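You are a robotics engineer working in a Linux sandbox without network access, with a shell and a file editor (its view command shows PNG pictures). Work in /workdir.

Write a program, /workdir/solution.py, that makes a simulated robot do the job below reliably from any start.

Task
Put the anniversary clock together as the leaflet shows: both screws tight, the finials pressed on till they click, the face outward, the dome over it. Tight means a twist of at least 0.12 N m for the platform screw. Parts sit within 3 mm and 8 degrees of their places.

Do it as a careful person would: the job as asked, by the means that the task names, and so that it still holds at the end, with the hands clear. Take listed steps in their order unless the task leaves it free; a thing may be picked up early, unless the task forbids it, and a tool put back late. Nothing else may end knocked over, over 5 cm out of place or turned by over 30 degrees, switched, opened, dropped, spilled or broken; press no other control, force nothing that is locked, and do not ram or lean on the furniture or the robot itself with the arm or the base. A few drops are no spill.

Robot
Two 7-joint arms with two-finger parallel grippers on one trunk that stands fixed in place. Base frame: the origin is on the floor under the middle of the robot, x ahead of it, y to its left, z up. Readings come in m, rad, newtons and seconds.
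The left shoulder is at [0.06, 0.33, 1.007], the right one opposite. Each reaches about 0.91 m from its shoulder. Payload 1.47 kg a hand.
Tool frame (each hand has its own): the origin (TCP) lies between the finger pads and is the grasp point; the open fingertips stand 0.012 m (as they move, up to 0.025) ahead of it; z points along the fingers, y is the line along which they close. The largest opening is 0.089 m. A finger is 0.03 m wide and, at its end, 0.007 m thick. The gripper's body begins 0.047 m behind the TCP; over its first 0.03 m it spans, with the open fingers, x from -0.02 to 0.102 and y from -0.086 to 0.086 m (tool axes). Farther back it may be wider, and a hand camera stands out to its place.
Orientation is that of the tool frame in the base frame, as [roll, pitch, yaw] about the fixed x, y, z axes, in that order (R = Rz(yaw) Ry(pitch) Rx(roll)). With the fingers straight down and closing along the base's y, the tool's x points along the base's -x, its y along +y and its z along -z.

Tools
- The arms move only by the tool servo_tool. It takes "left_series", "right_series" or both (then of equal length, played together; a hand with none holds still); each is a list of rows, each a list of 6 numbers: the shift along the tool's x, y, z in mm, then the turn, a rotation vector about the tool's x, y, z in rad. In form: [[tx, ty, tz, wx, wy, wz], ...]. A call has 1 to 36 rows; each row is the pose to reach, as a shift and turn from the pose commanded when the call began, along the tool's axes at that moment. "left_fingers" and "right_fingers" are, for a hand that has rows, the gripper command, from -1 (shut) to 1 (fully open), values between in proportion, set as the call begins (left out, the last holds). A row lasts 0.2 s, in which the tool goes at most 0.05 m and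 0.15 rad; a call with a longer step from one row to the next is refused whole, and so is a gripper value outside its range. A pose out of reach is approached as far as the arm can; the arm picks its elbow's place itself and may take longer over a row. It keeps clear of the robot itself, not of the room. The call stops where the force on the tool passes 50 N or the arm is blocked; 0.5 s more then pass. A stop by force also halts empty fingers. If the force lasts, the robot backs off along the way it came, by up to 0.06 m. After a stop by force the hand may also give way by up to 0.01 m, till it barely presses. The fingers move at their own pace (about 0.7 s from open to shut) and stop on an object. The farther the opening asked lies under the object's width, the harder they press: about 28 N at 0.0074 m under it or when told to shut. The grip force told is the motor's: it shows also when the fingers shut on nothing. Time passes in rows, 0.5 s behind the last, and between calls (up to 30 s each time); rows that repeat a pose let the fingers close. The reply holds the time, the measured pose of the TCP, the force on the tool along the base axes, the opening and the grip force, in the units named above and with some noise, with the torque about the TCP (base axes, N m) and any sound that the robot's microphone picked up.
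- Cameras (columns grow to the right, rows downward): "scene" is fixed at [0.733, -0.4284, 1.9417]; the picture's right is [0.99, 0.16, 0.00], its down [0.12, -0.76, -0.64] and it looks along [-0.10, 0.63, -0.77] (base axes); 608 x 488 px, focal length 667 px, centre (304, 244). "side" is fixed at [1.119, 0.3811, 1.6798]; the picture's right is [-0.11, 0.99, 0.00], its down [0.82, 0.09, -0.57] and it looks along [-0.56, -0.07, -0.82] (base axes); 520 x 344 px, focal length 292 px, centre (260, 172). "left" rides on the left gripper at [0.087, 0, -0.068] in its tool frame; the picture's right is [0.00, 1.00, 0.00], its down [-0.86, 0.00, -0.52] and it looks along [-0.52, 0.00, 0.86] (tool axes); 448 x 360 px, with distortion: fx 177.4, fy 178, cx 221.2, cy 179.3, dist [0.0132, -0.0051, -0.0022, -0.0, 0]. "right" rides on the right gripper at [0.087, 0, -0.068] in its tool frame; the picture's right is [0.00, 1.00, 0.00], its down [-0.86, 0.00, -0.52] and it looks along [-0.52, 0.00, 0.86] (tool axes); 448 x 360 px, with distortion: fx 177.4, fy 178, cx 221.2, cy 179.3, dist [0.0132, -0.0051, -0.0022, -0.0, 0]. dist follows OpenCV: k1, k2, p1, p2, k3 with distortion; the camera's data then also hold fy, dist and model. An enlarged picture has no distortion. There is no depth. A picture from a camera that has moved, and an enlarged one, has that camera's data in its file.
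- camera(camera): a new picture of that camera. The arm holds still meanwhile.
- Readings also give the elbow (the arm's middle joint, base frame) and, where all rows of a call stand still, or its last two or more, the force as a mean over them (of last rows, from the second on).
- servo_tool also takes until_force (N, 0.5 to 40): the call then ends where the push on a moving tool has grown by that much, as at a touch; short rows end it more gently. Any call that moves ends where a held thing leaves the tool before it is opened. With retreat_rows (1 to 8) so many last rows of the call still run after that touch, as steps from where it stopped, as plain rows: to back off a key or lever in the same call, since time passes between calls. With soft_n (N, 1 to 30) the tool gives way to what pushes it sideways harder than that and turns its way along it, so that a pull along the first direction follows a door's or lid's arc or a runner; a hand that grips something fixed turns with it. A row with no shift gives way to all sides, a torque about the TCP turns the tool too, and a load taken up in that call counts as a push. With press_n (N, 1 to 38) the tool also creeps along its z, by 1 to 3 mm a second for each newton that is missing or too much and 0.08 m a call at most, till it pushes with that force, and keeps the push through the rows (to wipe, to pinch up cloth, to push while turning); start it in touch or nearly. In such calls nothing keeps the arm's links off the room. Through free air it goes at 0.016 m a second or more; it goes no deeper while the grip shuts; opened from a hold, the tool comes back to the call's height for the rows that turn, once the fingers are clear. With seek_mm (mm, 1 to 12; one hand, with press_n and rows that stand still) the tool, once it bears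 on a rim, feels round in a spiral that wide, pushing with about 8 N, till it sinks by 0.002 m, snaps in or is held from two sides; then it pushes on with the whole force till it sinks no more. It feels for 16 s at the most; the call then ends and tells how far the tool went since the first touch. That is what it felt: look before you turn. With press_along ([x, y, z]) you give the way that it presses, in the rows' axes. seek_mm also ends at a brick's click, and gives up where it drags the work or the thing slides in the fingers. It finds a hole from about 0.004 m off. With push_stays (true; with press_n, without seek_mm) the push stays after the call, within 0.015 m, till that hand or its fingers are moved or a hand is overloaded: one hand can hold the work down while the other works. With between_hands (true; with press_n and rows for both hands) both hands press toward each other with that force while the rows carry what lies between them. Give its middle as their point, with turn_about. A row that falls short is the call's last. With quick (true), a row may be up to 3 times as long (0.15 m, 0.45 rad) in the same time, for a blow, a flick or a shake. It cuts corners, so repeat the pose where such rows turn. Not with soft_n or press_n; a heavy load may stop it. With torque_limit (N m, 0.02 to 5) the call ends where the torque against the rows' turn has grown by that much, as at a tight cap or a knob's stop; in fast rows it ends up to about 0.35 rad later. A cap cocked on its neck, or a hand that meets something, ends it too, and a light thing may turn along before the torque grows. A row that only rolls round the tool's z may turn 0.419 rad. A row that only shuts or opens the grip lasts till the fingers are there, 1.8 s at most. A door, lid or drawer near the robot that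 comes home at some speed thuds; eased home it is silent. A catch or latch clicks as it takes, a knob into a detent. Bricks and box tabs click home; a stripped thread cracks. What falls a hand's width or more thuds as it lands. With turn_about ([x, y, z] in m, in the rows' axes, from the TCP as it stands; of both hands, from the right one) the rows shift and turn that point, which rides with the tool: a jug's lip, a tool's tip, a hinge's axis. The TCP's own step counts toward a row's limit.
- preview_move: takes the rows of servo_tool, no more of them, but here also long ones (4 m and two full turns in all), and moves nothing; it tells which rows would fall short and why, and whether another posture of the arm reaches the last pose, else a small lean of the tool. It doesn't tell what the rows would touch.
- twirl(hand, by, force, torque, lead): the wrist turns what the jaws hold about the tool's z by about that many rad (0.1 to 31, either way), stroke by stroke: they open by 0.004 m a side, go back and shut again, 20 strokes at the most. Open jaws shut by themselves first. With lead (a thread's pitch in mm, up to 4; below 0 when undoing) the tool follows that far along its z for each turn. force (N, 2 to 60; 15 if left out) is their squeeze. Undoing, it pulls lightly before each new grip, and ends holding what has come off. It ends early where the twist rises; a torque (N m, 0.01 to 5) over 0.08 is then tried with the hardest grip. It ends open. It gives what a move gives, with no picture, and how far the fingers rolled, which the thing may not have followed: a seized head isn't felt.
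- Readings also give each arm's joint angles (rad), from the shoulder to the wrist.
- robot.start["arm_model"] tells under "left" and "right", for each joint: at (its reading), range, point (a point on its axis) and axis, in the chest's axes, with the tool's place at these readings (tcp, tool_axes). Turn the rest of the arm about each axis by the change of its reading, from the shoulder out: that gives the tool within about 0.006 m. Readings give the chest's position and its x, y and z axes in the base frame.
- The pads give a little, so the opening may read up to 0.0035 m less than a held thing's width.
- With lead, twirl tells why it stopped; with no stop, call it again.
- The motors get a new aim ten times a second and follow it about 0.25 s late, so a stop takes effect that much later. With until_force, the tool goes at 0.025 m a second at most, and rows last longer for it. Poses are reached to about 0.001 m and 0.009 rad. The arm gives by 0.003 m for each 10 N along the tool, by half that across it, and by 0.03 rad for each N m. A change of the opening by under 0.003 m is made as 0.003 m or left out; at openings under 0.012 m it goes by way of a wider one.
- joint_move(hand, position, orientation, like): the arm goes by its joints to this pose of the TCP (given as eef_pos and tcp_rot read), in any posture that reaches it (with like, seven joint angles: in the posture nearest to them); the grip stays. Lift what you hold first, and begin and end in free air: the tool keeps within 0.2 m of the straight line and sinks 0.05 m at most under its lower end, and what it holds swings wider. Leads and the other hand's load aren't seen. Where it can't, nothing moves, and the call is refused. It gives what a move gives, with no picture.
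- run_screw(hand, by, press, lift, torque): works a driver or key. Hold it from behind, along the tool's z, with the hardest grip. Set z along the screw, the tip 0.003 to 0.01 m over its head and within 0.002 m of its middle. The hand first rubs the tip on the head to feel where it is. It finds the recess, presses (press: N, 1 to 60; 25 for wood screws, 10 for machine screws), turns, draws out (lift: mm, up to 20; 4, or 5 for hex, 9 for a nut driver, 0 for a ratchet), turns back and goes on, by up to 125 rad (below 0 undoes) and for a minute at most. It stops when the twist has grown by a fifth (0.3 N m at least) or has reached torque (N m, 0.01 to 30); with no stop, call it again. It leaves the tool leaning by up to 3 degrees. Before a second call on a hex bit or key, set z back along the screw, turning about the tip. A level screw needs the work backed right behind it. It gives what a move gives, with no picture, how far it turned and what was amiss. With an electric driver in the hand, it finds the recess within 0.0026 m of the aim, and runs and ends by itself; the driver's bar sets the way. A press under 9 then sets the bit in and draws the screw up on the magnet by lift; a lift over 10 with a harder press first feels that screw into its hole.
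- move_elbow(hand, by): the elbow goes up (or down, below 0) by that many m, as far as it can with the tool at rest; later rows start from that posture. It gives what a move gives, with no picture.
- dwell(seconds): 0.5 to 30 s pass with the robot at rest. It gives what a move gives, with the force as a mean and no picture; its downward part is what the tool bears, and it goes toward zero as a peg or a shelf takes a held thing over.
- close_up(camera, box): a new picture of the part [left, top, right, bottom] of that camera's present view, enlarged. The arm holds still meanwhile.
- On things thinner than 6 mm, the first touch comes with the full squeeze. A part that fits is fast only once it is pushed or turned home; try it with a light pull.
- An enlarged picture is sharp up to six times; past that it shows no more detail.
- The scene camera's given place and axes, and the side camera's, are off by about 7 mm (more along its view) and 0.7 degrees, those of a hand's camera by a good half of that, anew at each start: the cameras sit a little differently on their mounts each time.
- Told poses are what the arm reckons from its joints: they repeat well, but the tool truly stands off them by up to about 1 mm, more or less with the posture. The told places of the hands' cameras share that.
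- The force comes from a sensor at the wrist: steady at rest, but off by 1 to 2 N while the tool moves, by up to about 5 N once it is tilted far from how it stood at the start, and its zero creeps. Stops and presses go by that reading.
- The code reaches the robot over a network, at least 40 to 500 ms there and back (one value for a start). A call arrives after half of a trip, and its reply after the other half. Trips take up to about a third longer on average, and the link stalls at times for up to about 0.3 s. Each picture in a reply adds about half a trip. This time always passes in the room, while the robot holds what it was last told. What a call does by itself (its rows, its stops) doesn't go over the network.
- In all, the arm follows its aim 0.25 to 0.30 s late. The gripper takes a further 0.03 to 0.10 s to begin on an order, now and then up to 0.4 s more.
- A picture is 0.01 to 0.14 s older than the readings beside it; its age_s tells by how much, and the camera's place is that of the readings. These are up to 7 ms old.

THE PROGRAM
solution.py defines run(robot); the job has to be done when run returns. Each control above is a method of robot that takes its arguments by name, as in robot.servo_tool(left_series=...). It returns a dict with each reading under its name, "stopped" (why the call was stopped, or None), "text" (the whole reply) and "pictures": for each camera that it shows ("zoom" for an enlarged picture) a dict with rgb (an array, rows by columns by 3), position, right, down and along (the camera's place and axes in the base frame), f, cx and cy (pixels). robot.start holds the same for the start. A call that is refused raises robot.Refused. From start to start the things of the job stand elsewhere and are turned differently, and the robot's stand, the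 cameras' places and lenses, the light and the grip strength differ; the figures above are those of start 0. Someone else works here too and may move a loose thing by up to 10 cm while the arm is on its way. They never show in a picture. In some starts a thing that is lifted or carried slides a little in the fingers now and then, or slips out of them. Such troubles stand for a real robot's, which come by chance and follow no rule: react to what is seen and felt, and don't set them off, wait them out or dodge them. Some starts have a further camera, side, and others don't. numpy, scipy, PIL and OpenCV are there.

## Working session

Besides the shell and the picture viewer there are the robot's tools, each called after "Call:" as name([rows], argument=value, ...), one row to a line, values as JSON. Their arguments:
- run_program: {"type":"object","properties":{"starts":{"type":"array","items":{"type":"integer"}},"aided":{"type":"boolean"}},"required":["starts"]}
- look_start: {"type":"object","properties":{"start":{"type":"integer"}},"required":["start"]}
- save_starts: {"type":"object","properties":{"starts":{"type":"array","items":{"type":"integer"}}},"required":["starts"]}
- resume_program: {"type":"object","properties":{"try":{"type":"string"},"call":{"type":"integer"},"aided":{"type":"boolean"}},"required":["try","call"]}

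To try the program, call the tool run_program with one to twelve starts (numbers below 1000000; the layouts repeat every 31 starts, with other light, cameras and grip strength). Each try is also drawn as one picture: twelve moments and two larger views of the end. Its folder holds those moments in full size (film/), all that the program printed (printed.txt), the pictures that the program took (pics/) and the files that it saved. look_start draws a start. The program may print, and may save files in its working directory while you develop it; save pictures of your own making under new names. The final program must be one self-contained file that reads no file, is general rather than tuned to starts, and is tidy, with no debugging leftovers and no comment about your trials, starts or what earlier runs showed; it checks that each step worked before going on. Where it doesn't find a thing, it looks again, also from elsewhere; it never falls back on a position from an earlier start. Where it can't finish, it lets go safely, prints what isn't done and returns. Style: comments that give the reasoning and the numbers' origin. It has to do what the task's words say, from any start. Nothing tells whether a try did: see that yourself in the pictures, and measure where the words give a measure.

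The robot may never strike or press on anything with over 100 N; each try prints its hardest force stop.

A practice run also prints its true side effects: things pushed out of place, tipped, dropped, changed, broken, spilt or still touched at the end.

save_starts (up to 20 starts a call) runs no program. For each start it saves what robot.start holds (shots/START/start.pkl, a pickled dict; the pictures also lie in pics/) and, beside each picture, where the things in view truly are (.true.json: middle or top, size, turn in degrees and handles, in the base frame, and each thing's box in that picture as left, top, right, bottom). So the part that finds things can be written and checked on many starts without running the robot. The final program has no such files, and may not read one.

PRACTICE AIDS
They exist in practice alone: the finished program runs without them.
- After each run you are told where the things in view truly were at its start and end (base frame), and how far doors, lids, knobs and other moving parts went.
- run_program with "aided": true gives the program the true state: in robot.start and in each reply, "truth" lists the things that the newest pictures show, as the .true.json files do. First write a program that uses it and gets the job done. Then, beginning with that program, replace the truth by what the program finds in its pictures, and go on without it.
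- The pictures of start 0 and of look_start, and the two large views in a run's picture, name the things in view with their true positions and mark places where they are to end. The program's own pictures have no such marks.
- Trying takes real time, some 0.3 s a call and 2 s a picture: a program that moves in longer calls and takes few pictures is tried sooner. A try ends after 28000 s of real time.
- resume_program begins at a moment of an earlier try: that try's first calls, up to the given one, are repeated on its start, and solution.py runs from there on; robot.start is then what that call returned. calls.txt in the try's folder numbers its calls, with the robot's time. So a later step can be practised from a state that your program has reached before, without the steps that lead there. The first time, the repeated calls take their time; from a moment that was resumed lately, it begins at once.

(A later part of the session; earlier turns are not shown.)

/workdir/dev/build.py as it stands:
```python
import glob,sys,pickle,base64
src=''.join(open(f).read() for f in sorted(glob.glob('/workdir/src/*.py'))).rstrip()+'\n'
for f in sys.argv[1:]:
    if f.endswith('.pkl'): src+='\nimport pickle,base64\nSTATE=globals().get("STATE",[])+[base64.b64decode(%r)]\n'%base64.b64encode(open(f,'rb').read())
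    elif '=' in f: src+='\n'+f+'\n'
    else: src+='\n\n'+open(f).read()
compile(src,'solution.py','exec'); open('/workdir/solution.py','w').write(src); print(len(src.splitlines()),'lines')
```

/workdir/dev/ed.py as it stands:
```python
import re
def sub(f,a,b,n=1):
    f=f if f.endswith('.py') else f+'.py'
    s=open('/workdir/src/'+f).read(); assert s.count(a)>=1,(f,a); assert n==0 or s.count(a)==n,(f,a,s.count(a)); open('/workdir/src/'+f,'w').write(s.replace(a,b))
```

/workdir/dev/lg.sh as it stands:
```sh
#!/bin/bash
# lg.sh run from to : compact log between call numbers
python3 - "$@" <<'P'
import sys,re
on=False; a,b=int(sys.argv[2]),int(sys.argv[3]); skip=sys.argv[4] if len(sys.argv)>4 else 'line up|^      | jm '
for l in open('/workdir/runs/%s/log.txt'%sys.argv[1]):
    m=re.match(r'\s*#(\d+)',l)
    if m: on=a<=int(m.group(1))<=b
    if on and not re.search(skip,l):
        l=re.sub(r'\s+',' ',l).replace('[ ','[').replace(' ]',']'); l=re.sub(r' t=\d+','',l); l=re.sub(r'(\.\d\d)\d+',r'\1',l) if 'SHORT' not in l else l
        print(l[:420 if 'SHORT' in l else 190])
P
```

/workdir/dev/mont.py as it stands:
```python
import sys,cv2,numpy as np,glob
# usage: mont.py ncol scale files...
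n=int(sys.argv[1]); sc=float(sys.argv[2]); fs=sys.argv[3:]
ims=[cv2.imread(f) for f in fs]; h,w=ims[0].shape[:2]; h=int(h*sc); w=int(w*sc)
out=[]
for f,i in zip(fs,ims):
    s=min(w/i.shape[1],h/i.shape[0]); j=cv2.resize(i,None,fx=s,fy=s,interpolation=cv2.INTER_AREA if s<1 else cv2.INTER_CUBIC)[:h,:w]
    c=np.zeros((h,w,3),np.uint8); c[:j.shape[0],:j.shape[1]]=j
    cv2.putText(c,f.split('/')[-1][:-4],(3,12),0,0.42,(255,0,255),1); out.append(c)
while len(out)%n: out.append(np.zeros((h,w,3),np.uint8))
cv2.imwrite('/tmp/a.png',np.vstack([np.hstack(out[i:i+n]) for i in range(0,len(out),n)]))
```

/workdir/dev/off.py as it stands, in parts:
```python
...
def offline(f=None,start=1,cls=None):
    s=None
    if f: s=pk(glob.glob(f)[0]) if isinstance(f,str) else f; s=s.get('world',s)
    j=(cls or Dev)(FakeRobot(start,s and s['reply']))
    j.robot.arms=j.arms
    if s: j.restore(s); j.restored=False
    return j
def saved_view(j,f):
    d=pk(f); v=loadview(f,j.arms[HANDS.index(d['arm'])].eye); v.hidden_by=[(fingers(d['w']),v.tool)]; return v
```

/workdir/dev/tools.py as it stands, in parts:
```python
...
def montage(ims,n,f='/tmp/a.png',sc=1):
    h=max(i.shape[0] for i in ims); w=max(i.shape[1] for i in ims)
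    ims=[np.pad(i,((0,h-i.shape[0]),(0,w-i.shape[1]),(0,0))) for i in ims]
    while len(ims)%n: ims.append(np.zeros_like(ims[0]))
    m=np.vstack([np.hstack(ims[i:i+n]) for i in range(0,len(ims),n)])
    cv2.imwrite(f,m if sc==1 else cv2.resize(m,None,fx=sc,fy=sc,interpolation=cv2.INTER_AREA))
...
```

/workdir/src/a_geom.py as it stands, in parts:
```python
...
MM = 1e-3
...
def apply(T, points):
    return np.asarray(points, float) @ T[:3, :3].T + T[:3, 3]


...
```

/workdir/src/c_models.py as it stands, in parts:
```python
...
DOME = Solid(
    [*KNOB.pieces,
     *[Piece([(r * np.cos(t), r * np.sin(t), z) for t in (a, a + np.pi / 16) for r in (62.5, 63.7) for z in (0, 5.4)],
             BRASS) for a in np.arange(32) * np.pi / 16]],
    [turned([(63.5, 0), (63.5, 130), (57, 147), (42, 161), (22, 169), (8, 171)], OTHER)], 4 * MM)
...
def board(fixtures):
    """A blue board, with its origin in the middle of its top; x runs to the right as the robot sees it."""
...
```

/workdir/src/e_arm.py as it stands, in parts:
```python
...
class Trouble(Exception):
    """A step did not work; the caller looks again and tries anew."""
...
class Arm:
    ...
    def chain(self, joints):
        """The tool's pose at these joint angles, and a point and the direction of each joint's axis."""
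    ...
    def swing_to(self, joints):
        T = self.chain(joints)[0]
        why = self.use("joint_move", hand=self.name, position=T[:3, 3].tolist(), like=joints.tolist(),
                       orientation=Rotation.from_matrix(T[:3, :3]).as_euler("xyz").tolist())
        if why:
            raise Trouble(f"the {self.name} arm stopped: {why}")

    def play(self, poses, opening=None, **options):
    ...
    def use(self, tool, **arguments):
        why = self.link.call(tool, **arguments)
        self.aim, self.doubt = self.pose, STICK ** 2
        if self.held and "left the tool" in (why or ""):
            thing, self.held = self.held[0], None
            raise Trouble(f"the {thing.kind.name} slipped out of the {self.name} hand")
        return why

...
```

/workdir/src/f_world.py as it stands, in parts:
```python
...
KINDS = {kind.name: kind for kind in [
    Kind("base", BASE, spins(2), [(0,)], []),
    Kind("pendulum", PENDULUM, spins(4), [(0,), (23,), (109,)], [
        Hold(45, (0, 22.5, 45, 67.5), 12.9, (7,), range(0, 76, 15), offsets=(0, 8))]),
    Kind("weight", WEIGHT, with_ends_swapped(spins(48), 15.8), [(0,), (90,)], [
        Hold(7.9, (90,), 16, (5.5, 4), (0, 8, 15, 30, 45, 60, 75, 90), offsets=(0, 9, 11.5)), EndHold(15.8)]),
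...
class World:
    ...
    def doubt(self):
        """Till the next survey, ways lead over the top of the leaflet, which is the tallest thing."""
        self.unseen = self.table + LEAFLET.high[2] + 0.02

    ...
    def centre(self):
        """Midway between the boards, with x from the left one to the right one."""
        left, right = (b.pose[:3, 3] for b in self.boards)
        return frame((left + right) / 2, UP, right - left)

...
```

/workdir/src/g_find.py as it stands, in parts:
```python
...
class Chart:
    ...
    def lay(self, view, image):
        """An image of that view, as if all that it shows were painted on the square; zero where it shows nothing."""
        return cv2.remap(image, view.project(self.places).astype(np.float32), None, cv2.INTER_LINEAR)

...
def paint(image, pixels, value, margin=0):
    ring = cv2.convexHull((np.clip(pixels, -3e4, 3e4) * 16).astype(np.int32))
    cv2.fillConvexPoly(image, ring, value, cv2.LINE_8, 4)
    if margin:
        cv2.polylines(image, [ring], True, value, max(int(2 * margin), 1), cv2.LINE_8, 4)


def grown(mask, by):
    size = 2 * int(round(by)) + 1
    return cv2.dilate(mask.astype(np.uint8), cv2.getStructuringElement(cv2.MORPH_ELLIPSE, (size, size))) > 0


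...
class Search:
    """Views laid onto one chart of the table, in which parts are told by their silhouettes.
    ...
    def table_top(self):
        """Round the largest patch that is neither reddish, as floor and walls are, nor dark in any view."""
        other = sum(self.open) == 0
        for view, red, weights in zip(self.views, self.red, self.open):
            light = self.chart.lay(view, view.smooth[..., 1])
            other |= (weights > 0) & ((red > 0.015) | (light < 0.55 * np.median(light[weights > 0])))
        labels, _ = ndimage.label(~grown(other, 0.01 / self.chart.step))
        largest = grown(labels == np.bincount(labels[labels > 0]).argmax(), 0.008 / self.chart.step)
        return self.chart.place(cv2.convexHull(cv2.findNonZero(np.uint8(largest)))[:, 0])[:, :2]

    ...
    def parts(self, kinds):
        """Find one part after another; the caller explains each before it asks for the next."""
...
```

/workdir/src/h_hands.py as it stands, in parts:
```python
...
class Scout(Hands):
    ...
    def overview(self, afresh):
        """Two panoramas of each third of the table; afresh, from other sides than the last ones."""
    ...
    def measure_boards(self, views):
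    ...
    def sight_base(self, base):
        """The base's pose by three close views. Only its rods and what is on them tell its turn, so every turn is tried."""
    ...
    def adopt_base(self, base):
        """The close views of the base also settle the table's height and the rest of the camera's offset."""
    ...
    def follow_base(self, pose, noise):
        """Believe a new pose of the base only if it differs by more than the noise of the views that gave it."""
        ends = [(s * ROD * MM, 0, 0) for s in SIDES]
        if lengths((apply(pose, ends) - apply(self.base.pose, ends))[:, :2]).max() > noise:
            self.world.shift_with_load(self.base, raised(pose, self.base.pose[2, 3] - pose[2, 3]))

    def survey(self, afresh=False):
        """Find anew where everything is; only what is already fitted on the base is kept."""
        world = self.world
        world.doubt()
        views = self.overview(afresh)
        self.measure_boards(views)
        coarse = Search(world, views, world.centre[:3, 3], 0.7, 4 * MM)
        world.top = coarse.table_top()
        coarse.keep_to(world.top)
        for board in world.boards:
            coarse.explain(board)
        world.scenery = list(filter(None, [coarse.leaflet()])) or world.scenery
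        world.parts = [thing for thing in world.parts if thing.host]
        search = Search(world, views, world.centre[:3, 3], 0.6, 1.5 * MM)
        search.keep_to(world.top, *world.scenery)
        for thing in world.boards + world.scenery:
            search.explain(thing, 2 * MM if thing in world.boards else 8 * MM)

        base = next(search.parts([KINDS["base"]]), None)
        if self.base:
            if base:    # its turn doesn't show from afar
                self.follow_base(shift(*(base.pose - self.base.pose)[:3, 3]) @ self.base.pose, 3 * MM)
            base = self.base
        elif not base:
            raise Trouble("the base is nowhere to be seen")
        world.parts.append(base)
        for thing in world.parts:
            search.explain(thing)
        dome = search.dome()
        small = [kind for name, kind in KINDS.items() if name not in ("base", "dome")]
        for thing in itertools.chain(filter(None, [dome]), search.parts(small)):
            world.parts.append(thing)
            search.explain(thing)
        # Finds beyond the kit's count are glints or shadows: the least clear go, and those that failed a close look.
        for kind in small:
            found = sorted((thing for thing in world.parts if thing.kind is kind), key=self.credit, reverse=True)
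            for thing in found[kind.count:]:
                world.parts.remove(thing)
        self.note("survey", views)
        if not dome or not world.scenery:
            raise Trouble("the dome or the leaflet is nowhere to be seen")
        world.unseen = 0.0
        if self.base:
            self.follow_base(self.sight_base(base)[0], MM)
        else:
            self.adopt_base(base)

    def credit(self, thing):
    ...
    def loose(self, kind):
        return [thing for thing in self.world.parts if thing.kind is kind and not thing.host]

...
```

View /tmp/a.png

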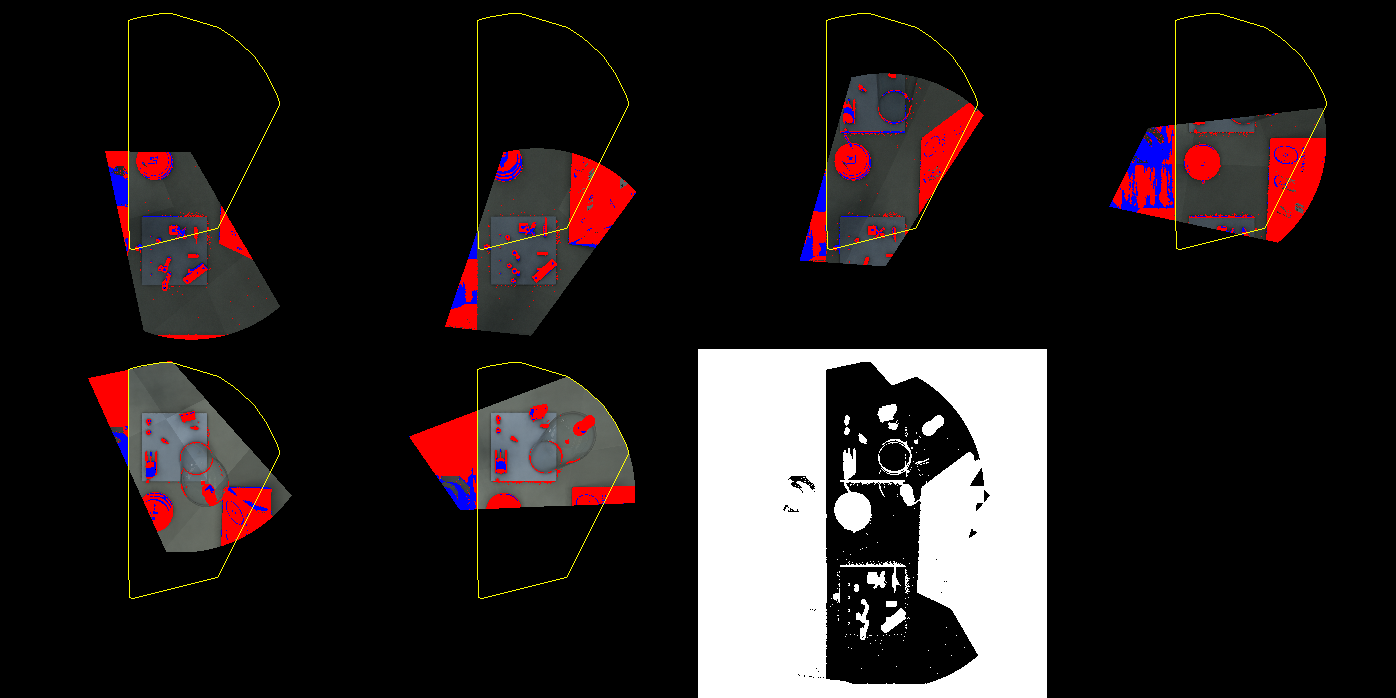

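```bash
cd /workdir; export OMP_NUM_THREADS=1 OPENBLAS_NUM_THREADS=1; cat > /tmp/e.py <<'E'
exec(open('/workdir/dev/ed.py').read())
sub('g_find','''        labels, _ = ndimage.label(~grown(other, 0.01 / self.chart.step))
''','''        bare = np.uint8(~grown(cv2.medianBlur(np.uint8(other), 3), 0.01 / self.chart.step))
        # The boards stand on it, and their wooden edges must not cut it in two.
        boards = np.vstack([apply(board.pose, board.solid.points) for board in self.world.boards])
        paint(bare, (boards[:, :2] - self.chart.corner) / self.chart.step, 1, 0.022 / self.chart.step)
        labels, _ = ndimage.label(bare)
''')
E
python /tmp/e.py; cat > /tmp/x.py <<'E'
import warnings; warnings.simplefilter('ignore')
exec(open('/workdir/dev/off.py').read()); VERBOSE=0
ims=[]
for f in sorted(glob.glob('runs/049*/n0086_pan0.pkl')+glob.glob('runs/038*/*_pan0.pkl'))[:18]:
    s=int(f.split('start')[1].split('/')[0]); j=offline(f,s); W=j.world
    vs=[saved_view(j,g) for g in sorted(glob.glob(f[:-5]+'?.pkl'))]
    c=Search(W,vs,W.centre[:3,3],0.7,4*MM); top=c.table_top()
    im=(sum(c.chart.lay(v,v.rgb[:,:,::-1].copy())*w[...,None] for v,w in zip(vs,c.open))/np.maximum(sum(c.open),1)[...,None]).astype(np.uint8).copy()
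    cv2.polylines(im,[((W.top-c.chart.corner)/c.chart.step).astype(np.int32)],True,(0,0,255)); cv2.polylines(im,[((top-c.chart.corner)/c.chart.step).astype(np.int32)],True,(0,255,255)); ims.append(im)
montage(ims,6,sc=.65)
E
python /tmp/x.py; cat /tmp/t8.log
```

```text
(no output)
```

View /tmp/a.png

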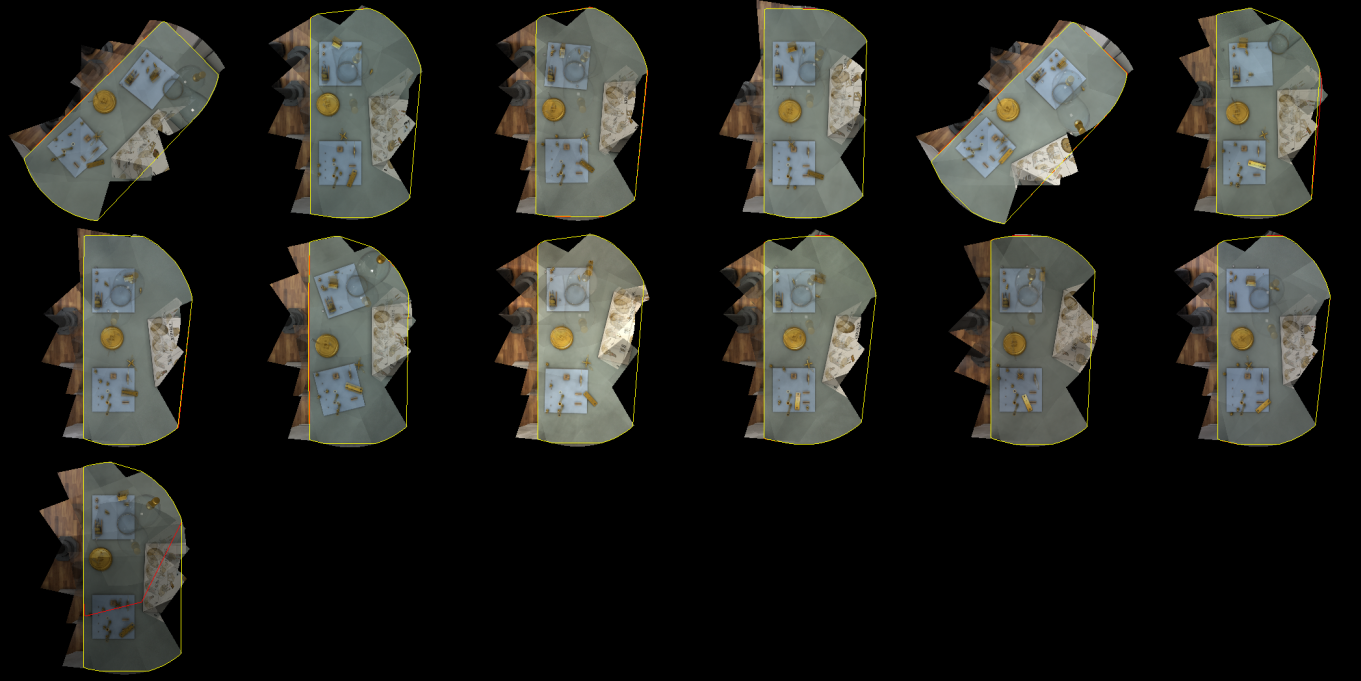

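```bash
cd /workdir; export OMP_NUM_THREADS=1 OPENBLAS_NUM_THREADS=1; cat > /tmp/e.py <<'E'
exec(open('/workdir/dev/ed.py').read())
sub('h_hands','''        """Find anew where everything is; only what is already fitted on the base is kept."""
        world = self.world
        world.doubt()
        views = self.overview(afresh)
        self.measure_boards(views)
        coarse =''','''        """Find anew where everything is; only what is already fitted on the base is kept."""
        world = self.world
        world.doubt()
        views = self.overview(afresh)
        self.measure_boards(views)
        self.take_stock(views)
        if len(world.parts) < sum(kind.count for kind in KINDS.values()) or not world.scenery:
            self.take_stock(views + self.overview(True))
        if not (world.scenery and self.loose(KINDS["base"]) and any(thing.solid is DOME for thing in world.parts)):
            raise Trouble("the base, the dome or the leaflet is nowhere to be seen")
        world.unseen = 0.0
        if self.base:
            self.follow_base(self.sight_base(self.base)[0], MM)
        else:
            self.adopt_base(self.loose(KINDS["base"])[0])

    def take_stock(self, views):
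        world = self.world
        coarse =''')
sub('h_hands','''        elif not base:
            raise Trouble("the base is nowhere to be seen")
        world.parts.append(base)
''','''        world.parts += [base] if base else []
''')
sub('h_hands','''        if not dome or not world.scenery:
            raise Trouble("the dome or the leaflet is nowhere to be seen")
        world.unseen = 0.0
        if self.base:
            self.follow_base(self.sight_base(base)[0], MM)
        else:
            self.adopt_base(base)
''','')
sub('e_arm','''        T = self.chain(joints)[0]
        why = self.use("joint_move", hand=self.name, position=T[:3, 3].tolist(), like=joints.tolist(),
                       orientation=Rotation.from_matrix(T[:3, :3]).as_euler("xyz").tolist())
''','''        T = self.chain(joints)[0]
        with warnings.catch_warnings():    # at a pitch of 90 degrees any of the equal sets of angles will do
            warnings.simplefilter("ignore")
            angles = Rotation.from_matrix(T[:3, :3]).as_euler("xyz").tolist()
        why = self.use("joint_move", hand=self.name, position=T[:3, 3].tolist(), orientation=angles, like=joints.tolist())
''')
E
python /tmp/e.py; head -30 src/a_geom.py; cat /tmp/t8.log; ps aux | grep t8
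```

```text
import collections
import contextlib
import functools
import itertools

import cv2
import numpy as np
from scipy import ndimage
from scipy.spatial import ConvexHull, cKDTree
from scipy.spatial.transform import Rotation

MM = 1e-3
UP = np.array([0.0, 0.0, 1.0])
HANDS = ("left", "right")


# ---------------------------------------------------------------- poses (4 x 4 matrices)

def unit(v):
    v = np.asarray(v, float)
    return v / max(np.linalg.norm(v), 1e-12)


def norm(v):
    return float(np.linalg.norm(v))


def shift(x=0.0, y=0.0, z=0.0):
    T = np.eye(4)
    T[:3, 3] = x, y, z
1: platfo l9.5(t13>0 h0 [604. 181.]) dome l3.0(t0>0 h0 [643. 601.]) drv l2.8 finial r8.5(t90>90 h0 [ 672. -136.]) finial r8.2(t91>90 h0 [582. 118.])  85s
agent     6181  0.0  0.0   4320  2692 ?        S    08:53   0:00 grep t8
```

```bash
cd /workdir; export OMP_NUM_THREADS=1 OPENBLAS_NUM_THREADS=1; sed -i 's/^import itertools$/import itertools\nimport warnings/' src/a_geom.py; sleep 200; cat /tmp/t8.log; python dev/build.py dev/dbg.py KEEP=1 MAXT=10; df -h /workdir | tail -1; du -sh runs
```

```text
1: platfo l9.5(t13>0 h0 [604. 181.]) dome l3.0(t0>0 h0 [643. 601.]) drv l2.8 finial r8.5(t90>90 h0 [ 672. -136.]) finial r8.2(t91>90 h0 [582. 118.])  85s
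0: platfo l5.9(t8>0 h0 [394. 879.]) screw l9.3(t180>76 h20 [647. 317.]) screw l5.9(t46>0 h0 [591. 503.]) scre l3.5 drv l3.0 fini l3.5  60s
5: plat l3.8 screw l5.9(t0>0 h0 [679. 225.]) screw r4.3(t0>0 h0 [564. -37.]) dome l3.2(t0>0 h0 [610. 607.]) drv l3.7 finial r7.4(t90>90 h0 [579. -31.]) fini r3.3 fini r3.1  80s
13: platfo l8.5(t0>0 h0 [609. 523.]) screwd l1.7(t82>83 h0 [633. 610.]) scre l3.3 screw l6.5(t44>0 h0 [571. 382.]) drv l2.6 fini l4.1 dome l1.1(t0>0 h0 [364. 917.]) finial l11.5(t91>90 h0 [723. 305.]) fini l3.2 screwd l1.3(t83>82 h-1 [633. 200.])  72s
2791 lines
/dev/vda        252G  7.2G   74G   9% /
5.7G	runs
```

Call:
run_program(starts=[0,1,3,10,17,6])

```text
start 0: the program ran to its end; ended at 1302 s after 1792 calls; force stops 0; side effects: none; picture: runs/054_start0/film.png
truly, at the start (base frame, m): clock base middle [0.452, 0.395, 0.788], turned -159.0 degrees; pendulum middle [0.405, 0.609, 0.779], turned -142.0 degrees; pendulum weight middle [0.136, 0.75, 0.748], turned -90.0 degrees; pendulum weight middle [0.159, 0.628, 0.756], turned 125.0 degrees; pendulum weight middle [0.317, 0.529, 0.756], turned 62.0 degrees; pendulum weight middle [0.244, 0.596, 0.756], turned 95.0 degrees; pillar middle [0.205, 0.719, 0.781], turned -42.0 degrees; pillar middle [0.25, 0.679, 0.781], turned -42.0 degrees; platform middle [0.398, 0.774, 0.752], turned -13.0 degrees; clock movement middle [0.753, 0.24, 0.769], turned 140.0 degrees; clock face middle [0.398, 0.688, 0.776], turned -42.0 degrees; clear dome middle [0.877, 0.322, 0.843], turned 105.0 degrees; platform screw middle [0.802, 0.119, 0.744], turned 11.0 degrees; finial middle [0.759, 0.169, 0.754], turned -30.0 degrees; finial middle [0.714, 0.206, 0.754], turned 15.0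 degrees; pendulum board middle [0.286, 0.674, 0.751], turned -42.0 degrees
truly, at the end (base frame, m): clock base middle [0.452, 0.395, 0.788], turned -160.0 degrees; pendulum middle [0.452, 0.395, 0.797], turned -161.0 degrees; pendulum weight middle [0.472, 0.385, 0.784], turned 94.0 degrees; pendulum weight middle [0.432, 0.405, 0.784], turned 174.0 degrees; pendulum weight middle [0.462, 0.415, 0.784], turned 45.0 degrees; pendulum weight middle [0.442, 0.375, 0.784], turned 32.0 degrees; pillar middle [0.412, 0.38, 0.798], turned -111.0 degrees; pillar middle [0.478, 0.41, 0.824], turned -103.0 degrees; platform middle [0.398, 0.774, 0.752], turned -13.0 degrees; clock movement middle [0.753, 0.24, 0.769], turned 140.0 degrees; clock face middle [0.398, 0.688, 0.776], turned -42.0 degrees; clear dome middle [0.877, 0.322, 0.843], turned 105.0 degrees; platform screw middle [0.802, 0.119, 0.744], turned 11.0 degrees; finial middle [0.759, 0.169, 0.754], turned -30.0 degrees; finial middle [0.714, 0.206, 0.754], turned 15.0 degrees
While trying to fit the pillar (1 to go): the pillar has not stayed in its place.
While trying to fit the pillar (1 to go): the pillar is not where it was.
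While trying to fit the pillar (1 to go): the part is nowhere to be seen.
While trying to fit the pillar (1 to go): the part is nowhere to be seen.
While trying to fit the pillar (1 to go): the part is nowhere to be seen.
While trying to fit the pillar (1 to go): the part is nowhere to be seen.
While trying to fit the pillar (1 to go): the part is nowhere to be seen.
While trying to fit the pillar (1 to go): the part is nowhere to be seen.
While trying to fit the pillar (1 to go): the part is nowhere to be seen.
Not done: fit the pillar (1 to go); fit the platform (1 to go); fit the screw (2 to go); tighten the screws; fit the movement (1 to go); fit the finial (2 to go); fit the face (1 to go); fit the dome (1 to go).
calls 1792 t 1302 real 1999

start 1: the program ran to its end; ended at 2225 s after 1831 calls; force stops 0; side effects: none; picture: runs/054_start1/film.png
truly, at the start (base frame, m): clock base middle [0.605, 0.03, 0.788], turned 75.0 degrees; pendulum middle [0.699, 0.225, 0.771], turned -103.0 degrees; pendulum weight middle [0.554, 0.402, 0.756], turned 38.0 degrees; pendulum weight middle [0.556, 0.458, 0.756], turned -72.0 degrees; pendulum weight middle [0.644, 0.371, 0.756], turned -66.0 degrees; pendulum weight middle [0.685, 0.451, 0.756], turned -96.0 degrees; pillar middle [0.66, 0.48, 0.781], turned -90.0 degrees; pillar middle [0.66, 0.42, 0.781], turned -90.0 degrees; platform middle [0.751, 0.485, 0.762], turned -68.0 degrees; clock movement middle [0.659, -0.34, 0.769], turned 31.0 degrees; clock face middle [0.765, 0.315, 0.776], turned -90.0 degrees; clear dome middle [0.721, -0.163, 0.845], turned -113.0 degrees; platform screw middle [0.58, -0.229, 0.752], turned 109.0 degrees; platform screw middle [0.539, -0.291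, 0.744], turned 162.0 degrees; finial middle [0.8, -0.317, 0.754], turned -61.0 degrees; finial middle [0.868, -0.168, 0.746], turned 114.0 degrees
truly, at the end (base frame, m): clock base middle [0.603, 0.03, 0.788], turned 76.0 degrees; pendulum middle [0.604, 0.031, 0.797], turned -104.0 degrees; pendulum weight middle [0.584, 0.019, 0.784], turned -61.0 degrees; pendulum weight middle [0.615, 0.011, 0.784], turned -92.0 degrees; pendulum weight middle [0.592, 0.05, 0.784], turned -94.0 degrees; pendulum weight middle [0.623, 0.042, 0.784], turned -116.0 degrees; pillar middle [0.593, -0.011, 0.798], turned -132.0 degrees; pillar middle [0.614, 0.071, 0.798], turned -125.0 degrees; platform middle [0.603, 0.03, 0.837], turned 76.0 degrees; clock movement middle [0.607, 0.03, 0.857], turned 74.0 degrees; clock face middle [0.765, 0.315, 0.776], turned -90.0 degrees; clear dome middle [0.643, 0.602, 0.837], turned -50.0 degrees; platform screw middle [0.593, -0.01, 0.836], turned 159.0 degrees; finial middle [0.597, 0.015, 0.889], turned -143.0 degrees; finial middle [0.606, 0.048, 0.889], turned -156.0 degrees
While trying to fit the face (1 to go): no hand can take the face as it lies.
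While trying to fit the face (1 to go): no hand can take the face as it lies.
While trying to fit the face (1 to go): no hand can take the face as it lies.
While trying to fit the face (1 to go): no hand can take the face as it lies.
While trying to fit the face (1 to go): no hand can take the face as it lies.
While trying to fit the face (1 to go): no hand can take the face as it lies.
While trying to fit the face (1 to go): no hand can take the face as it lies.
While trying to fit the face (1 to go): no hand can take the face as it lies.
While trying to fit the face (1 to go): no hand can take the face as it lies.
Not done: fit the face (1 to go); fit the dome (1 to go).
calls 1831 t 2225 real 3528

start 3: the program ran to its end; ended at 2235 s after 1851 calls; force stops 0; side effects: none; picture: runs/054_start3/film.png
truly, at the start (base frame, m): clock base middle [0.602, 0.036, 0.788], turned 95.0 degrees; pendulum middle [0.716, 0.316, 0.778], turned -89.0 degrees; pendulum weight middle [0.628, 0.452, 0.756], turned 88.0 degrees; pendulum weight middle [0.536, 0.377, 0.748], turned -177.0 degrees; pendulum weight middle [0.643, 0.51, 0.756], turned 87.0 degrees; pendulum weight middle [0.621, 0.344, 0.756], turned 115.0 degrees; pillar middle [0.66, 0.48, 0.781], turned -90.0 degrees; pillar middle [0.66, 0.42, 0.781], turned -90.0 degrees; platform middle [0.762, 0.474, 0.764], turned 139.0 degrees; clock movement middle [0.731, -0.342, 0.769], turned -12.0 degrees; clock face middle [0.765, 0.315, 0.776], turned -90.0 degrees; clear dome middle [0.766, -0.178, 0.845], turned 151.0 degrees; platform screw middle [0.576, -0.088, 0.752], turned -141.0 degrees; platform screw middle [0.58, -0.312, 0.752], turned 108.0 degrees; finial middle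 [0.757, -0.297, 0.754], turned 97.0 degrees; finial middle [0.644, -0.245, 0.754], turned -58.0 degrees
truly, at the end (base frame, m): clock base middle [0.602, 0.037, 0.788], turned 94.0 degrees; pendulum middle [0.603, 0.037, 0.797], turned -86.0 degrees; pendulum weight middle [0.586, 0.051, 0.784], turned 69.0 degrees; pendulum weight middle [0.588, 0.019, 0.784], turned 180.0 degrees; pendulum weight middle [0.617, 0.054, 0.784], turned -15.0 degrees; pendulum weight middle [0.62, 0.022, 0.784], turned 118.0 degrees; pillar middle [0.599, 0.079, 0.798], turned -124.0 degrees; pillar middle [0.605, -0.005, 0.798], turned -116.0 degrees; platform middle [0.602, 0.037, 0.837], turned -86.0 degrees; clock movement middle [0.731, -0.342, 0.769], turned -12.0 degrees; clock face middle [0.765, 0.315, 0.776], turned -90.0 degrees; clear dome middle [0.766, -0.178, 0.845], turned 151.0 degrees; platform screw middle [0.599, 0.079, 0.836], turned -89.0 degrees; platform screw middle [0.58, -0.312, 0.752], turned 108.0 degrees; finial middle [0.757, -0.297, 0.754], turned 97.0 degrees; finial middle [0.644, -0.245, 0.754], turned -58.0 degrees
While trying to fit the weight (3 to go): the weight slipped out of the left hand.
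While trying to fit the weight (2 to go): the weight slipped out of the left hand.
While trying to fit the screw (1 to go): no hand can take the screw as it lies.
While trying to fit the screw (1 to go): no hand can take the screw as it lies.
While trying to fit the screw (1 to go): no hand can take the screw as it lies.
While trying to fit the screw (1 to go): no hand can take the screw as it lies.
While trying to fit the screw (1 to go): no hand can take the screw as it lies.
While trying to fit the screw (1 to go): no hand can take the screw as it lies.
While trying to fit the screw (1 to go): no hand can take the screw as it lies.
While trying to fit the screw (1 to go): no hand can take the screw as it lies.
Not done: fit the screw (1 to go); tighten the screws; fit the movement (1 to go); fit the finial (2 to go); fit the face (1 to go); fit the dome (1 to go).
calls 1851 t 2234 real 3002

start 10: the program ran to its end; ended at 1605 s after 1288 calls; force stops 0; side effects: none; picture: runs/054_start10/film.png
truly, at the start (base frame, m): clock base middle [0.597, 0.064, 0.788], turned -109.0 degrees; pendulum middle [0.699, 0.258, 0.779], turned 80.0 degrees; pendulum weight middle [0.569, 0.24, 0.748], turned -85.0 degrees; pendulum weight middle [0.558, 0.389, 0.756], turned 5.0 degrees; pendulum weight middle [0.575, 0.295, 0.756], turned -134.0 degrees; pendulum weight middle [0.688, 0.495, 0.756], turned -180.0 degrees; pillar middle [0.66, 0.48, 0.781], turned -90.0 degrees; pillar middle [0.66, 0.42, 0.781], turned -90.0 degrees; platform middle [0.691, 0.341, 0.758], turned 151.0 degrees; clock movement middle [0.858, -0.238, 0.761], turned 114.0 degrees; clock face middle [0.765, 0.315, 0.776], turned -90.0 degrees; clear dome middle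 [0.722, -0.182, 0.845], turned -91.0 degrees; platform screw middle [0.668, -0.074, 0.745], turned 74.0 degrees; platform screw middle [0.678, -0.346, 0.752], turned -124.0 degrees; finial middle [0.775, -0.273, 0.754], turned 172.0 degrees; finial middle [0.689, -0.297, 0.754], turned 3.0 degrees
truly, at the end (base frame, m): clock base middle [0.597, 0.064, 0.788], turned -109.0 degrees; pendulum middle [0.597, 0.065, 0.797], turned 71.0 degrees; pendulum weight middle [0.577, 0.055, 0.784], turned -170.0 degrees; pendulum weight middle [0.617, 0.074, 0.784], turned -3.0 degrees; pendulum weight middle [0.607, 0.044, 0.784], turned 106.0 degrees; pendulum weight middle [0.587, 0.085, 0.784], turned -111.0 degrees; pillar middle [0.583, 0.025, 0.798], turned -145.0 degrees; pillar middle [0.611, 0.104, 0.798], turned -120.0 degrees; platform middle [0.598, 0.064, 0.837], turned 71.0 degrees; clock movement middle [0.858, -0.238, 0.761], turned 114.0 degrees; clock face middle [0.765, 0.315, 0.776], turned -90.0 degrees; clear dome middle [0.722, -0.182, 0.845], turned -91.0 degrees; platform screw middle [0.668, -0.074, 0.745], turned 75.0 degrees; platform screw middle [0.676, -0.356, 0.744], turned -119.0 degrees; finial middle [0.775, -0.272, 0.754], turned 87.0 degrees; finial middle [0.69, -0.296, 0.754], turned 88.0 degrees
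While trying to fit the screw (2 to go): the fingers closed to 0.0 mm on the screw.
While trying to fit the screw (2 to go): the fingers closed to 0.0 mm on the screw.
While trying to fit the screw (2 to go): no hand can take the screw as it lies.
While trying to fit the screw (2 to go): no hand can take the screw as it lies.
While trying to fit the screw (2 to go): no hand can take the screw as it lies.
While trying to fit the screw (2 to go): no hand can take the screw as it lies.
While trying to fit the screw (2 to go): no hand can take the screw as it lies.
While trying to fit the screw (2 to go): no hand can take the screw as it lies.
While trying to fit the screw (2 to go): no hand can take the screw as it lies.
Not done: fit the screw (2 to go); tighten the screws; fit the movement (1 to go); fit the finial (2 to go); fit the face (1 to go); fit the dome (1 to go).
calls 1288 t 1605 real 1968

start 17: the program ran to its end; ended at 1557 s after 1656 calls; force stops 0; side effects: none; picture: runs/054_start17/film.png
truly, at the start (base frame, m): clock base middle [0.649, 0.085, 0.788], turned -135.0 degrees; pendulum middle [0.761, 0.234, 0.771], turned -44.0 degrees; pendulum weight middle [0.551, 0.492, 0.756], turned -77.0 degrees; pendulum weight middle [0.71, 0.56, 0.748], turned 5.0 degrees; pendulum weight middle [0.654, 0.374, 0.756], turned 155.0 degrees; pendulum weight middle [0.62, 0.285, 0.756], turned 127.0 degrees; pillar middle [0.653, 0.49, 0.781], turned -88.0 degrees; pillar middle [0.655, 0.43, 0.781], turned -88.0 degrees; platform middle [0.826, 0.388, 0.75], turned 98.0 degrees; clock movement middle [0.87, -0.294, 0.761], turned 125.0 degrees; clock face middle [0.764, 0.328, 0.776], turned -88.0 degrees; clear dome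 middle [0.749, -0.155, 0.845], turned -125.0 degrees; platform screw middle [0.544, -0.099, 0.744], turned 67.0 degrees; platform screw middle [0.578, -0.365, 0.744], turned -77.0 degrees; finial middle [0.684, -0.323, 0.754], turned 71.0 degrees; finial middle [0.763, -0.289, 0.754], turned 152.0 degrees
truly, at the end (base frame, m): clock base middle [0.62, 0.076, 0.788], turned -161.0 degrees; pendulum middle [0.62, 0.076, 0.797], turned -72.0 degrees; pendulum weight middle [0.6, 0.086, 0.784], turned -159.0 degrees; pendulum weight middle [0.63, 0.096, 0.784], turned -5.0 degrees; pendulum weight middle [0.61, 0.056, 0.784], turned 107.0 degrees; pendulum weight middle [0.64, 0.066, 0.784], turned 51.0 degrees; pillar middle [0.66, 0.09, 0.798], turned -151.0 degrees; pillar middle [0.58, 0.063, 0.798], turned -143.0 degrees; platform middle [0.62, 0.077, 0.837], turned 19.0 degrees; clock movement middle [0.87, -0.294, 0.761], turned 125.0 degrees; clock face middle [0.764, 0.328, 0.776], turned -88.0 degrees; clear dome middle [0.749, -0.155, 0.845], turned -125.0 degrees; platform screw middle [0.63, 0.387, 0.752], turned -51.0 degrees; platform screw middle [0.578, -0.365, 0.744], turned -77.0 degrees; finial middle [0.684, -0.323, 0.754], turned 71.0 degrees; finial middle [0.763, -0.289, 0.754], turned 152.0 degrees
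While trying to fit the pillar (2 to go): the base is not where it was.
While trying to fit the platform (1 to go): the platform is no longer where it was.
While trying to fit the platform (1 to go): the part is nowhere to be seen.
While trying to fit the platform (1 to go): the platform is not where it was.
While trying to fit the screw (2 to go): the screw is not where it was.
While trying to fit the screw (2 to go): the left arm stopped: stopped in row 9 (left hand): the arm was blocked (upper arm on something outside); the commanded pose is now the measured one.
While trying to fit the screw (2 to go): joint_move was refused: it found no way there; nothing moved.
While trying to fit the screw (2 to go): joint_move was refused: it found no way there; nothing moved.
While trying to fit the screw (2 to go): joint_move was refused: it found no way there; nothing moved.
While trying to fit the screw (2 to go): joint_move was refused: it found no way there; nothing moved.
Not done: fit the screw (2 to go); tighten the screws; fit the movement (1 to go); fit the finial (2 to go); fit the face (1 to go); fit the dome (1 to go).
calls 1656 t 1556 real 4918

start 6: the program ran to its end; ended at 2263 s after 1433 calls; force stops 0; side effects: none; picture: runs/054_start6/film.png
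truly, at the start (base frame, m): clock base middle [0.684, 0.076, 0.788], turned 23.0 degrees; pendulum middle [0.767, 0.231, 0.771], turned 121.0 degrees; pendulum weight middle [0.621, 0.262, 0.756], turned -170.0 degrees; pendulum weight middle [0.54, 0.244, 0.748], turned -131.0 degrees; pendulum weight middle [0.595, 0.463, 0.756], turned -9.0 degrees; pendulum weight middle [0.763, 0.497, 0.756], turned -59.0 degrees; pillar middle [0.66, 0.48, 0.781], turned -90.0 degrees; pillar middle [0.66, 0.42, 0.781], turned -90.0 degrees; platform middle [0.703, 0.458, 0.754], turned 94.0 degrees; clock movement middle [0.832, -0.286, 0.766], turned -160.0 degrees; clock face middle [0.765, 0.315, 0.776], turned -90.0 degrees; clear dome middle [0.725, -0.185, 0.845], turned -90.0 degrees; platform screw middle [0.572, -0.366, 0.744], turned -24.0 degrees; finial middle [0.681, -0.268, 0.754], turned -24.0 degrees; finial middle [0.827, -0.185, 0.746], turned -68.0 degrees; stubby screwdriver middle [0.59, -0.16, 0.764], turned -90.0 degrees
truly, at the end (base frame, m): clock base middle [0.684, 0.076, 0.788], turned 24.0 degrees; pendulum middle [0.684, 0.076, 0.797], turned 113.0 degrees; pendulum weight middle [0.663, 0.085, 0.784], turned 93.0 degrees; pendulum weight middle [0.675, 0.056, 0.784], turned -115.0 degrees; pendulum weight middle [0.705, 0.068, 0.784], turned -42.0 degrees; pendulum weight middle [0.692, 0.097, 0.784], turned -131.0 degrees; pillar middle [0.723, 0.093, 0.798], turned -127.0 degrees; pillar middle [0.646, 0.059, 0.798], turned -130.0 degrees; platform middle [0.685, 0.076, 0.837], turned 24.0 degrees; clock movement middle [0.683, 0.079, 0.857], turned -156.0 degrees; clock face middle [0.68, 0.088, 0.867], turned -156.0 degrees;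 clear dome middle [0.686, 0.076, 0.854], turned -78.0 degrees; platform screw middle [0.723, 0.093, 0.836], turned -105.0 degrees; platform screw middle [0.646, 0.059, 0.836], turned -104.0 degrees; finial middle [0.701, 0.081, 0.889], turned 57.0 degrees; finial middle [0.67, 0.068, 0.889], turned -141.0 degrees
While trying to fit the screw (2 to go): the fingers closed to 11.1 mm on the screw.
While trying to fit the finial (2 to go): the finial slipped out of the right hand.
The clock is put together.
calls 1433 t 2263 real 3512
```

```bash
cd /workdir; dev/lg.sh 054_start0 380 470 | head -60; ls runs/054_start0/ | head -3
```

```text
#443 survey table 0.74 
#455 base turn bit [450.1 394.4 800.8] tilt 0.0 0.71 [-0.06 -0.17 0.07 -0.58 -1.69 -1.46] 
#455 plan pillar left 0.13 left 3.17 direct [11. 0. 52.89 -0. -2617.99 -0.] 
#466 examine pillar [223. 468.7 754.3] tilt 81.1 0.00 
#470 examine pillar [220.6 472.6 751.4] tilt 87.6 0.05 
TROUBLE the pillar is not where it was ['work', 'bring', 'take', 'examine'] 
calls.txt
film
film.png
```

View /workdir/runs/054_start6/film.png

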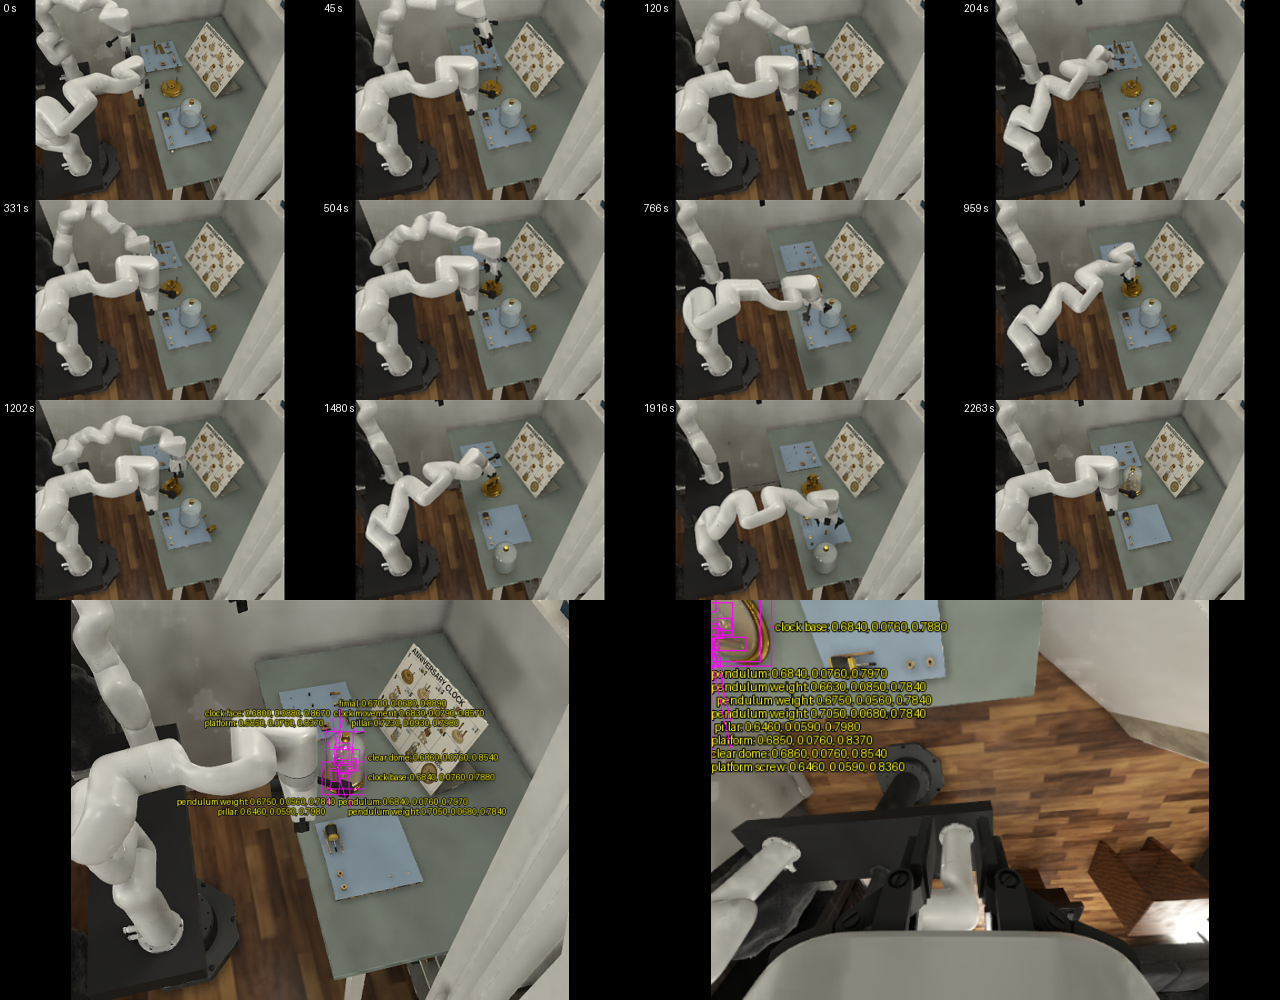

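```bash
cd /workdir; dev/lg.sh 054_start0 300 380 'line up|^      ' | head -60; ls runs/054_start0/n03[3-7]*.jpg
```

```text
 #301 jm left dt 2.0 dq 1.10 dp 0.40 miss 0.01 0.6 [-0.1 -0.3 -0. 2.5 0. 1. -0.] 
#304 in hand pillar [412.8 380.4 881.5] tilt 0.5 0.66 [-0.03 0.04 -0.65 3.51 -1.03 0.] 
#306 host base [451.8 394.6 787.9] tilt 0.1 0.82 [-0.4 0.25 0.13 -0.04 0.06 0.55] 
#312 lowered True [-0.52 0.24 -0.92] [0.2 0.3 0.7] 
#316 confirm pillar [412.2 379.8 798.8] tilt 0.2 0.58 [0.35 -0.07 0.14 0.6 -1.72 0.] 
#316 step fit the pillar (1 to go) 
#316 plan pillar left 0.13 left 0.16 direct [0. 0. 72.78 -0. -3141.59 -0.] 
 #317 jm left dt 2.3 dq 0.95 dp 0.32 miss 0.06 0.7 [-1.1 -0.1 0.1 2.6 -0.5 0.6 -0.] 
 #321 jm left dt 2.2 dq 0.99 dp 0.02 miss 0.06 0.7 [-1.1 -0.1 -0.1 2.6 0.5 0.6 0.] 
#324 examine pillar [250.3 679.1 781.2] tilt 0.0 0.68 
#324 plan pillar left 0.13 left 0.13 direct [0. 0. 72.78 -0. -3141.59 -0.] 
 #325 jm left dt 1.9 dq 0.49 dp 0.03 miss 0.12 0.5 [-1.1 -0.1 -0. 2.5 0. 0.8 0.] 
#328 last look pillar [250.2 679.1 781.1] tilt 0.0 0.68 0.68 
#331 grip pillar 0.01 0.01 [0.04 0.15 0.36 -1.74 2.32 1.1] 
 #333 jm left dt 2.6 dq 0.80 dp 0.37 miss 0.08 1.0 [-0.2 -0.1 -0. 2.2 0. 1. -0.1] 
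#336 in hand pillar [496.6 408.5 880.1] tilt 7.6 0.53 [0.67 0.22 0.25 -14.43 133.36 0.83] 
#338 host base [452.1 395.1 788.] tilt 0.1 0.89 [0.45 0.3 0.08 0.25 -0.02 -0.05] 
#341 lowered True [0.81 -0.39 70.04] [0.4 0.1 0.9] 
#342 lowered True [-0.59 -0.09 70.04] [-0.1 0. 1.1] 
 #343 servo_tool heard None stopped stopped in row 2 (left hand): it sank and bears again, or is held from two sides; the commanded pose is now the measured one 
#343 sought stopped in row 2 (left hand): it sank and bears again, or is held from two sides; the commanded pose is now the measured one [-7.49 2.11 23.64] [-0.4 -0.1 1.8] 
#347 confirm pillar [490.8 412. 798.5] tilt 0.1 0.36 [0.26 -2.18 -0.08 -1.39 2.9 -0.] 
 #348 jm left dt 2.0 dq 0.84 dp 0.07 miss 0.03 0.5 [-0.1 -0.3 -0.2 2.7 0.8 0.6 -0.2] 
#351 confirm pillar [489.2 411.4 797.4] tilt 5.4 0.22 [4.9 -2.64 -1.03 -30.43 -87.05 -0.06] 
 #353 jm left dt 3.2 dq 2.14 dp 0.06 miss 0.05 0.5 [-0.2 -0.2 -0.1 2.6 0.3 0.5 -2.2] 
#356 confirm pillar [489.3 411.3 797.8] tilt 4.3 0.24 [4.33 -1.67 -0.71 -4.12 -73.38 -0.03] 
TROUBLE the pillar has not stayed in its place ['work', 'bring', 'insert', 'confirm'] 
#358 step fit the pillar (1 to go) 
 #360 jm left dt 3.0 dq 1.99 dp 0.08 miss 0.10 0.9 [0. -0.1 0. 1.9 -0.3 1.3 -0.1] 
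 #374 jm left dt 2.8 dq 0.60 dp 0.20 miss 0.01 0.9 [-0.6 -0.1 -0. 1.9 0.3 1.3 0.1] 
runs/054_start0/n0336_inhand_pillar0.jpg
runs/054_start0/n0338_host_base0.jpg
runs/054_start0/n0347_confirm_pillar0.jpg
runs/054_start0/n0351_confirm_pillar0.jpg
runs/054_start0/n0356_confirm_pillar0.jpg
```

```bash
cd /workdir; python dev/mont.py 3 1 runs/054_start0/n0304_inhand_pillar0.jpg runs/054_start0/n03[3-5]*.jpg; sed -n '341,343p' runs/054_start0/calls.txt | cut -c1-300; grep -h "in hand" runs/054_*/log.txt | awk '{print $5}' | sort | uniq -c; grep -h "in hand" runs/054_*/log.txt | sed 's/\[ */[/g' | awk '{for(i=1;i<=NF;i++) if($i=="tilt" && $(i+2)<0.6) print}' | cut -c1-150 | head -40
```

```text
341 350.5 s servo_tool
342 352.3 s servo_tool
343 362.0 s servo_tool
      4 dome
      1 face
     15 finial
      2 movement
      6 pendulum
     13 pillar
      9 platform
      9 screw
     26 weight
#166 t=142 in hand weight [431.3 404.3 808.6] tilt 0.2 0.5918 [0.07 -0.   -0.08 -0.07  0.05  0.  ]
#336 t=345 in hand pillar [496.6 408.5 880.1] tilt 7.6 0.5328 [0.67   0.22   0.25 -14.43 133.36   0.83]
#299 t=354 in hand pillar [593.4 -11.  880.4] tilt 0.3 0.541 [0.18 -0.01 -0.12  0.96  0.74 -0.  ]
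#115 t=128 in hand pendulum [601.9  36.2 816.2] tilt 0.5 0.5979 [0.01  0.03  0.13 -0.28 -9.86  0.31]
#444 t=564 in hand weight [619.1 206.3 761.7] tilt 90.1 0.5929 [-0.03  0.04 -0.37 -0.    0.27 -0.01]
#466 t=604 in hand weight [629.7 205.4 762.5] tilt 89.8 0.5487 [-0.05  0.03 -0.34  0.    1.6  -0.05]
#494 t=652 in hand weight [617.4  53.5 809.3] tilt 0.2 0.5542 [-0.1   0.05  0.05 -0.09  0.93  0.05]
#176 t=229 in hand weight [663.6  84.4 809.1] tilt 0.4 0.3723 [0.04  0.01 -0.01 -0.15  0.63 -0.26]
#341 t=481 in hand pillar [723.4  93.2 879.8] tilt 0.5 0.48 [-0.24   0.2    0.22  -1.32 -12.82  -0.35]
```

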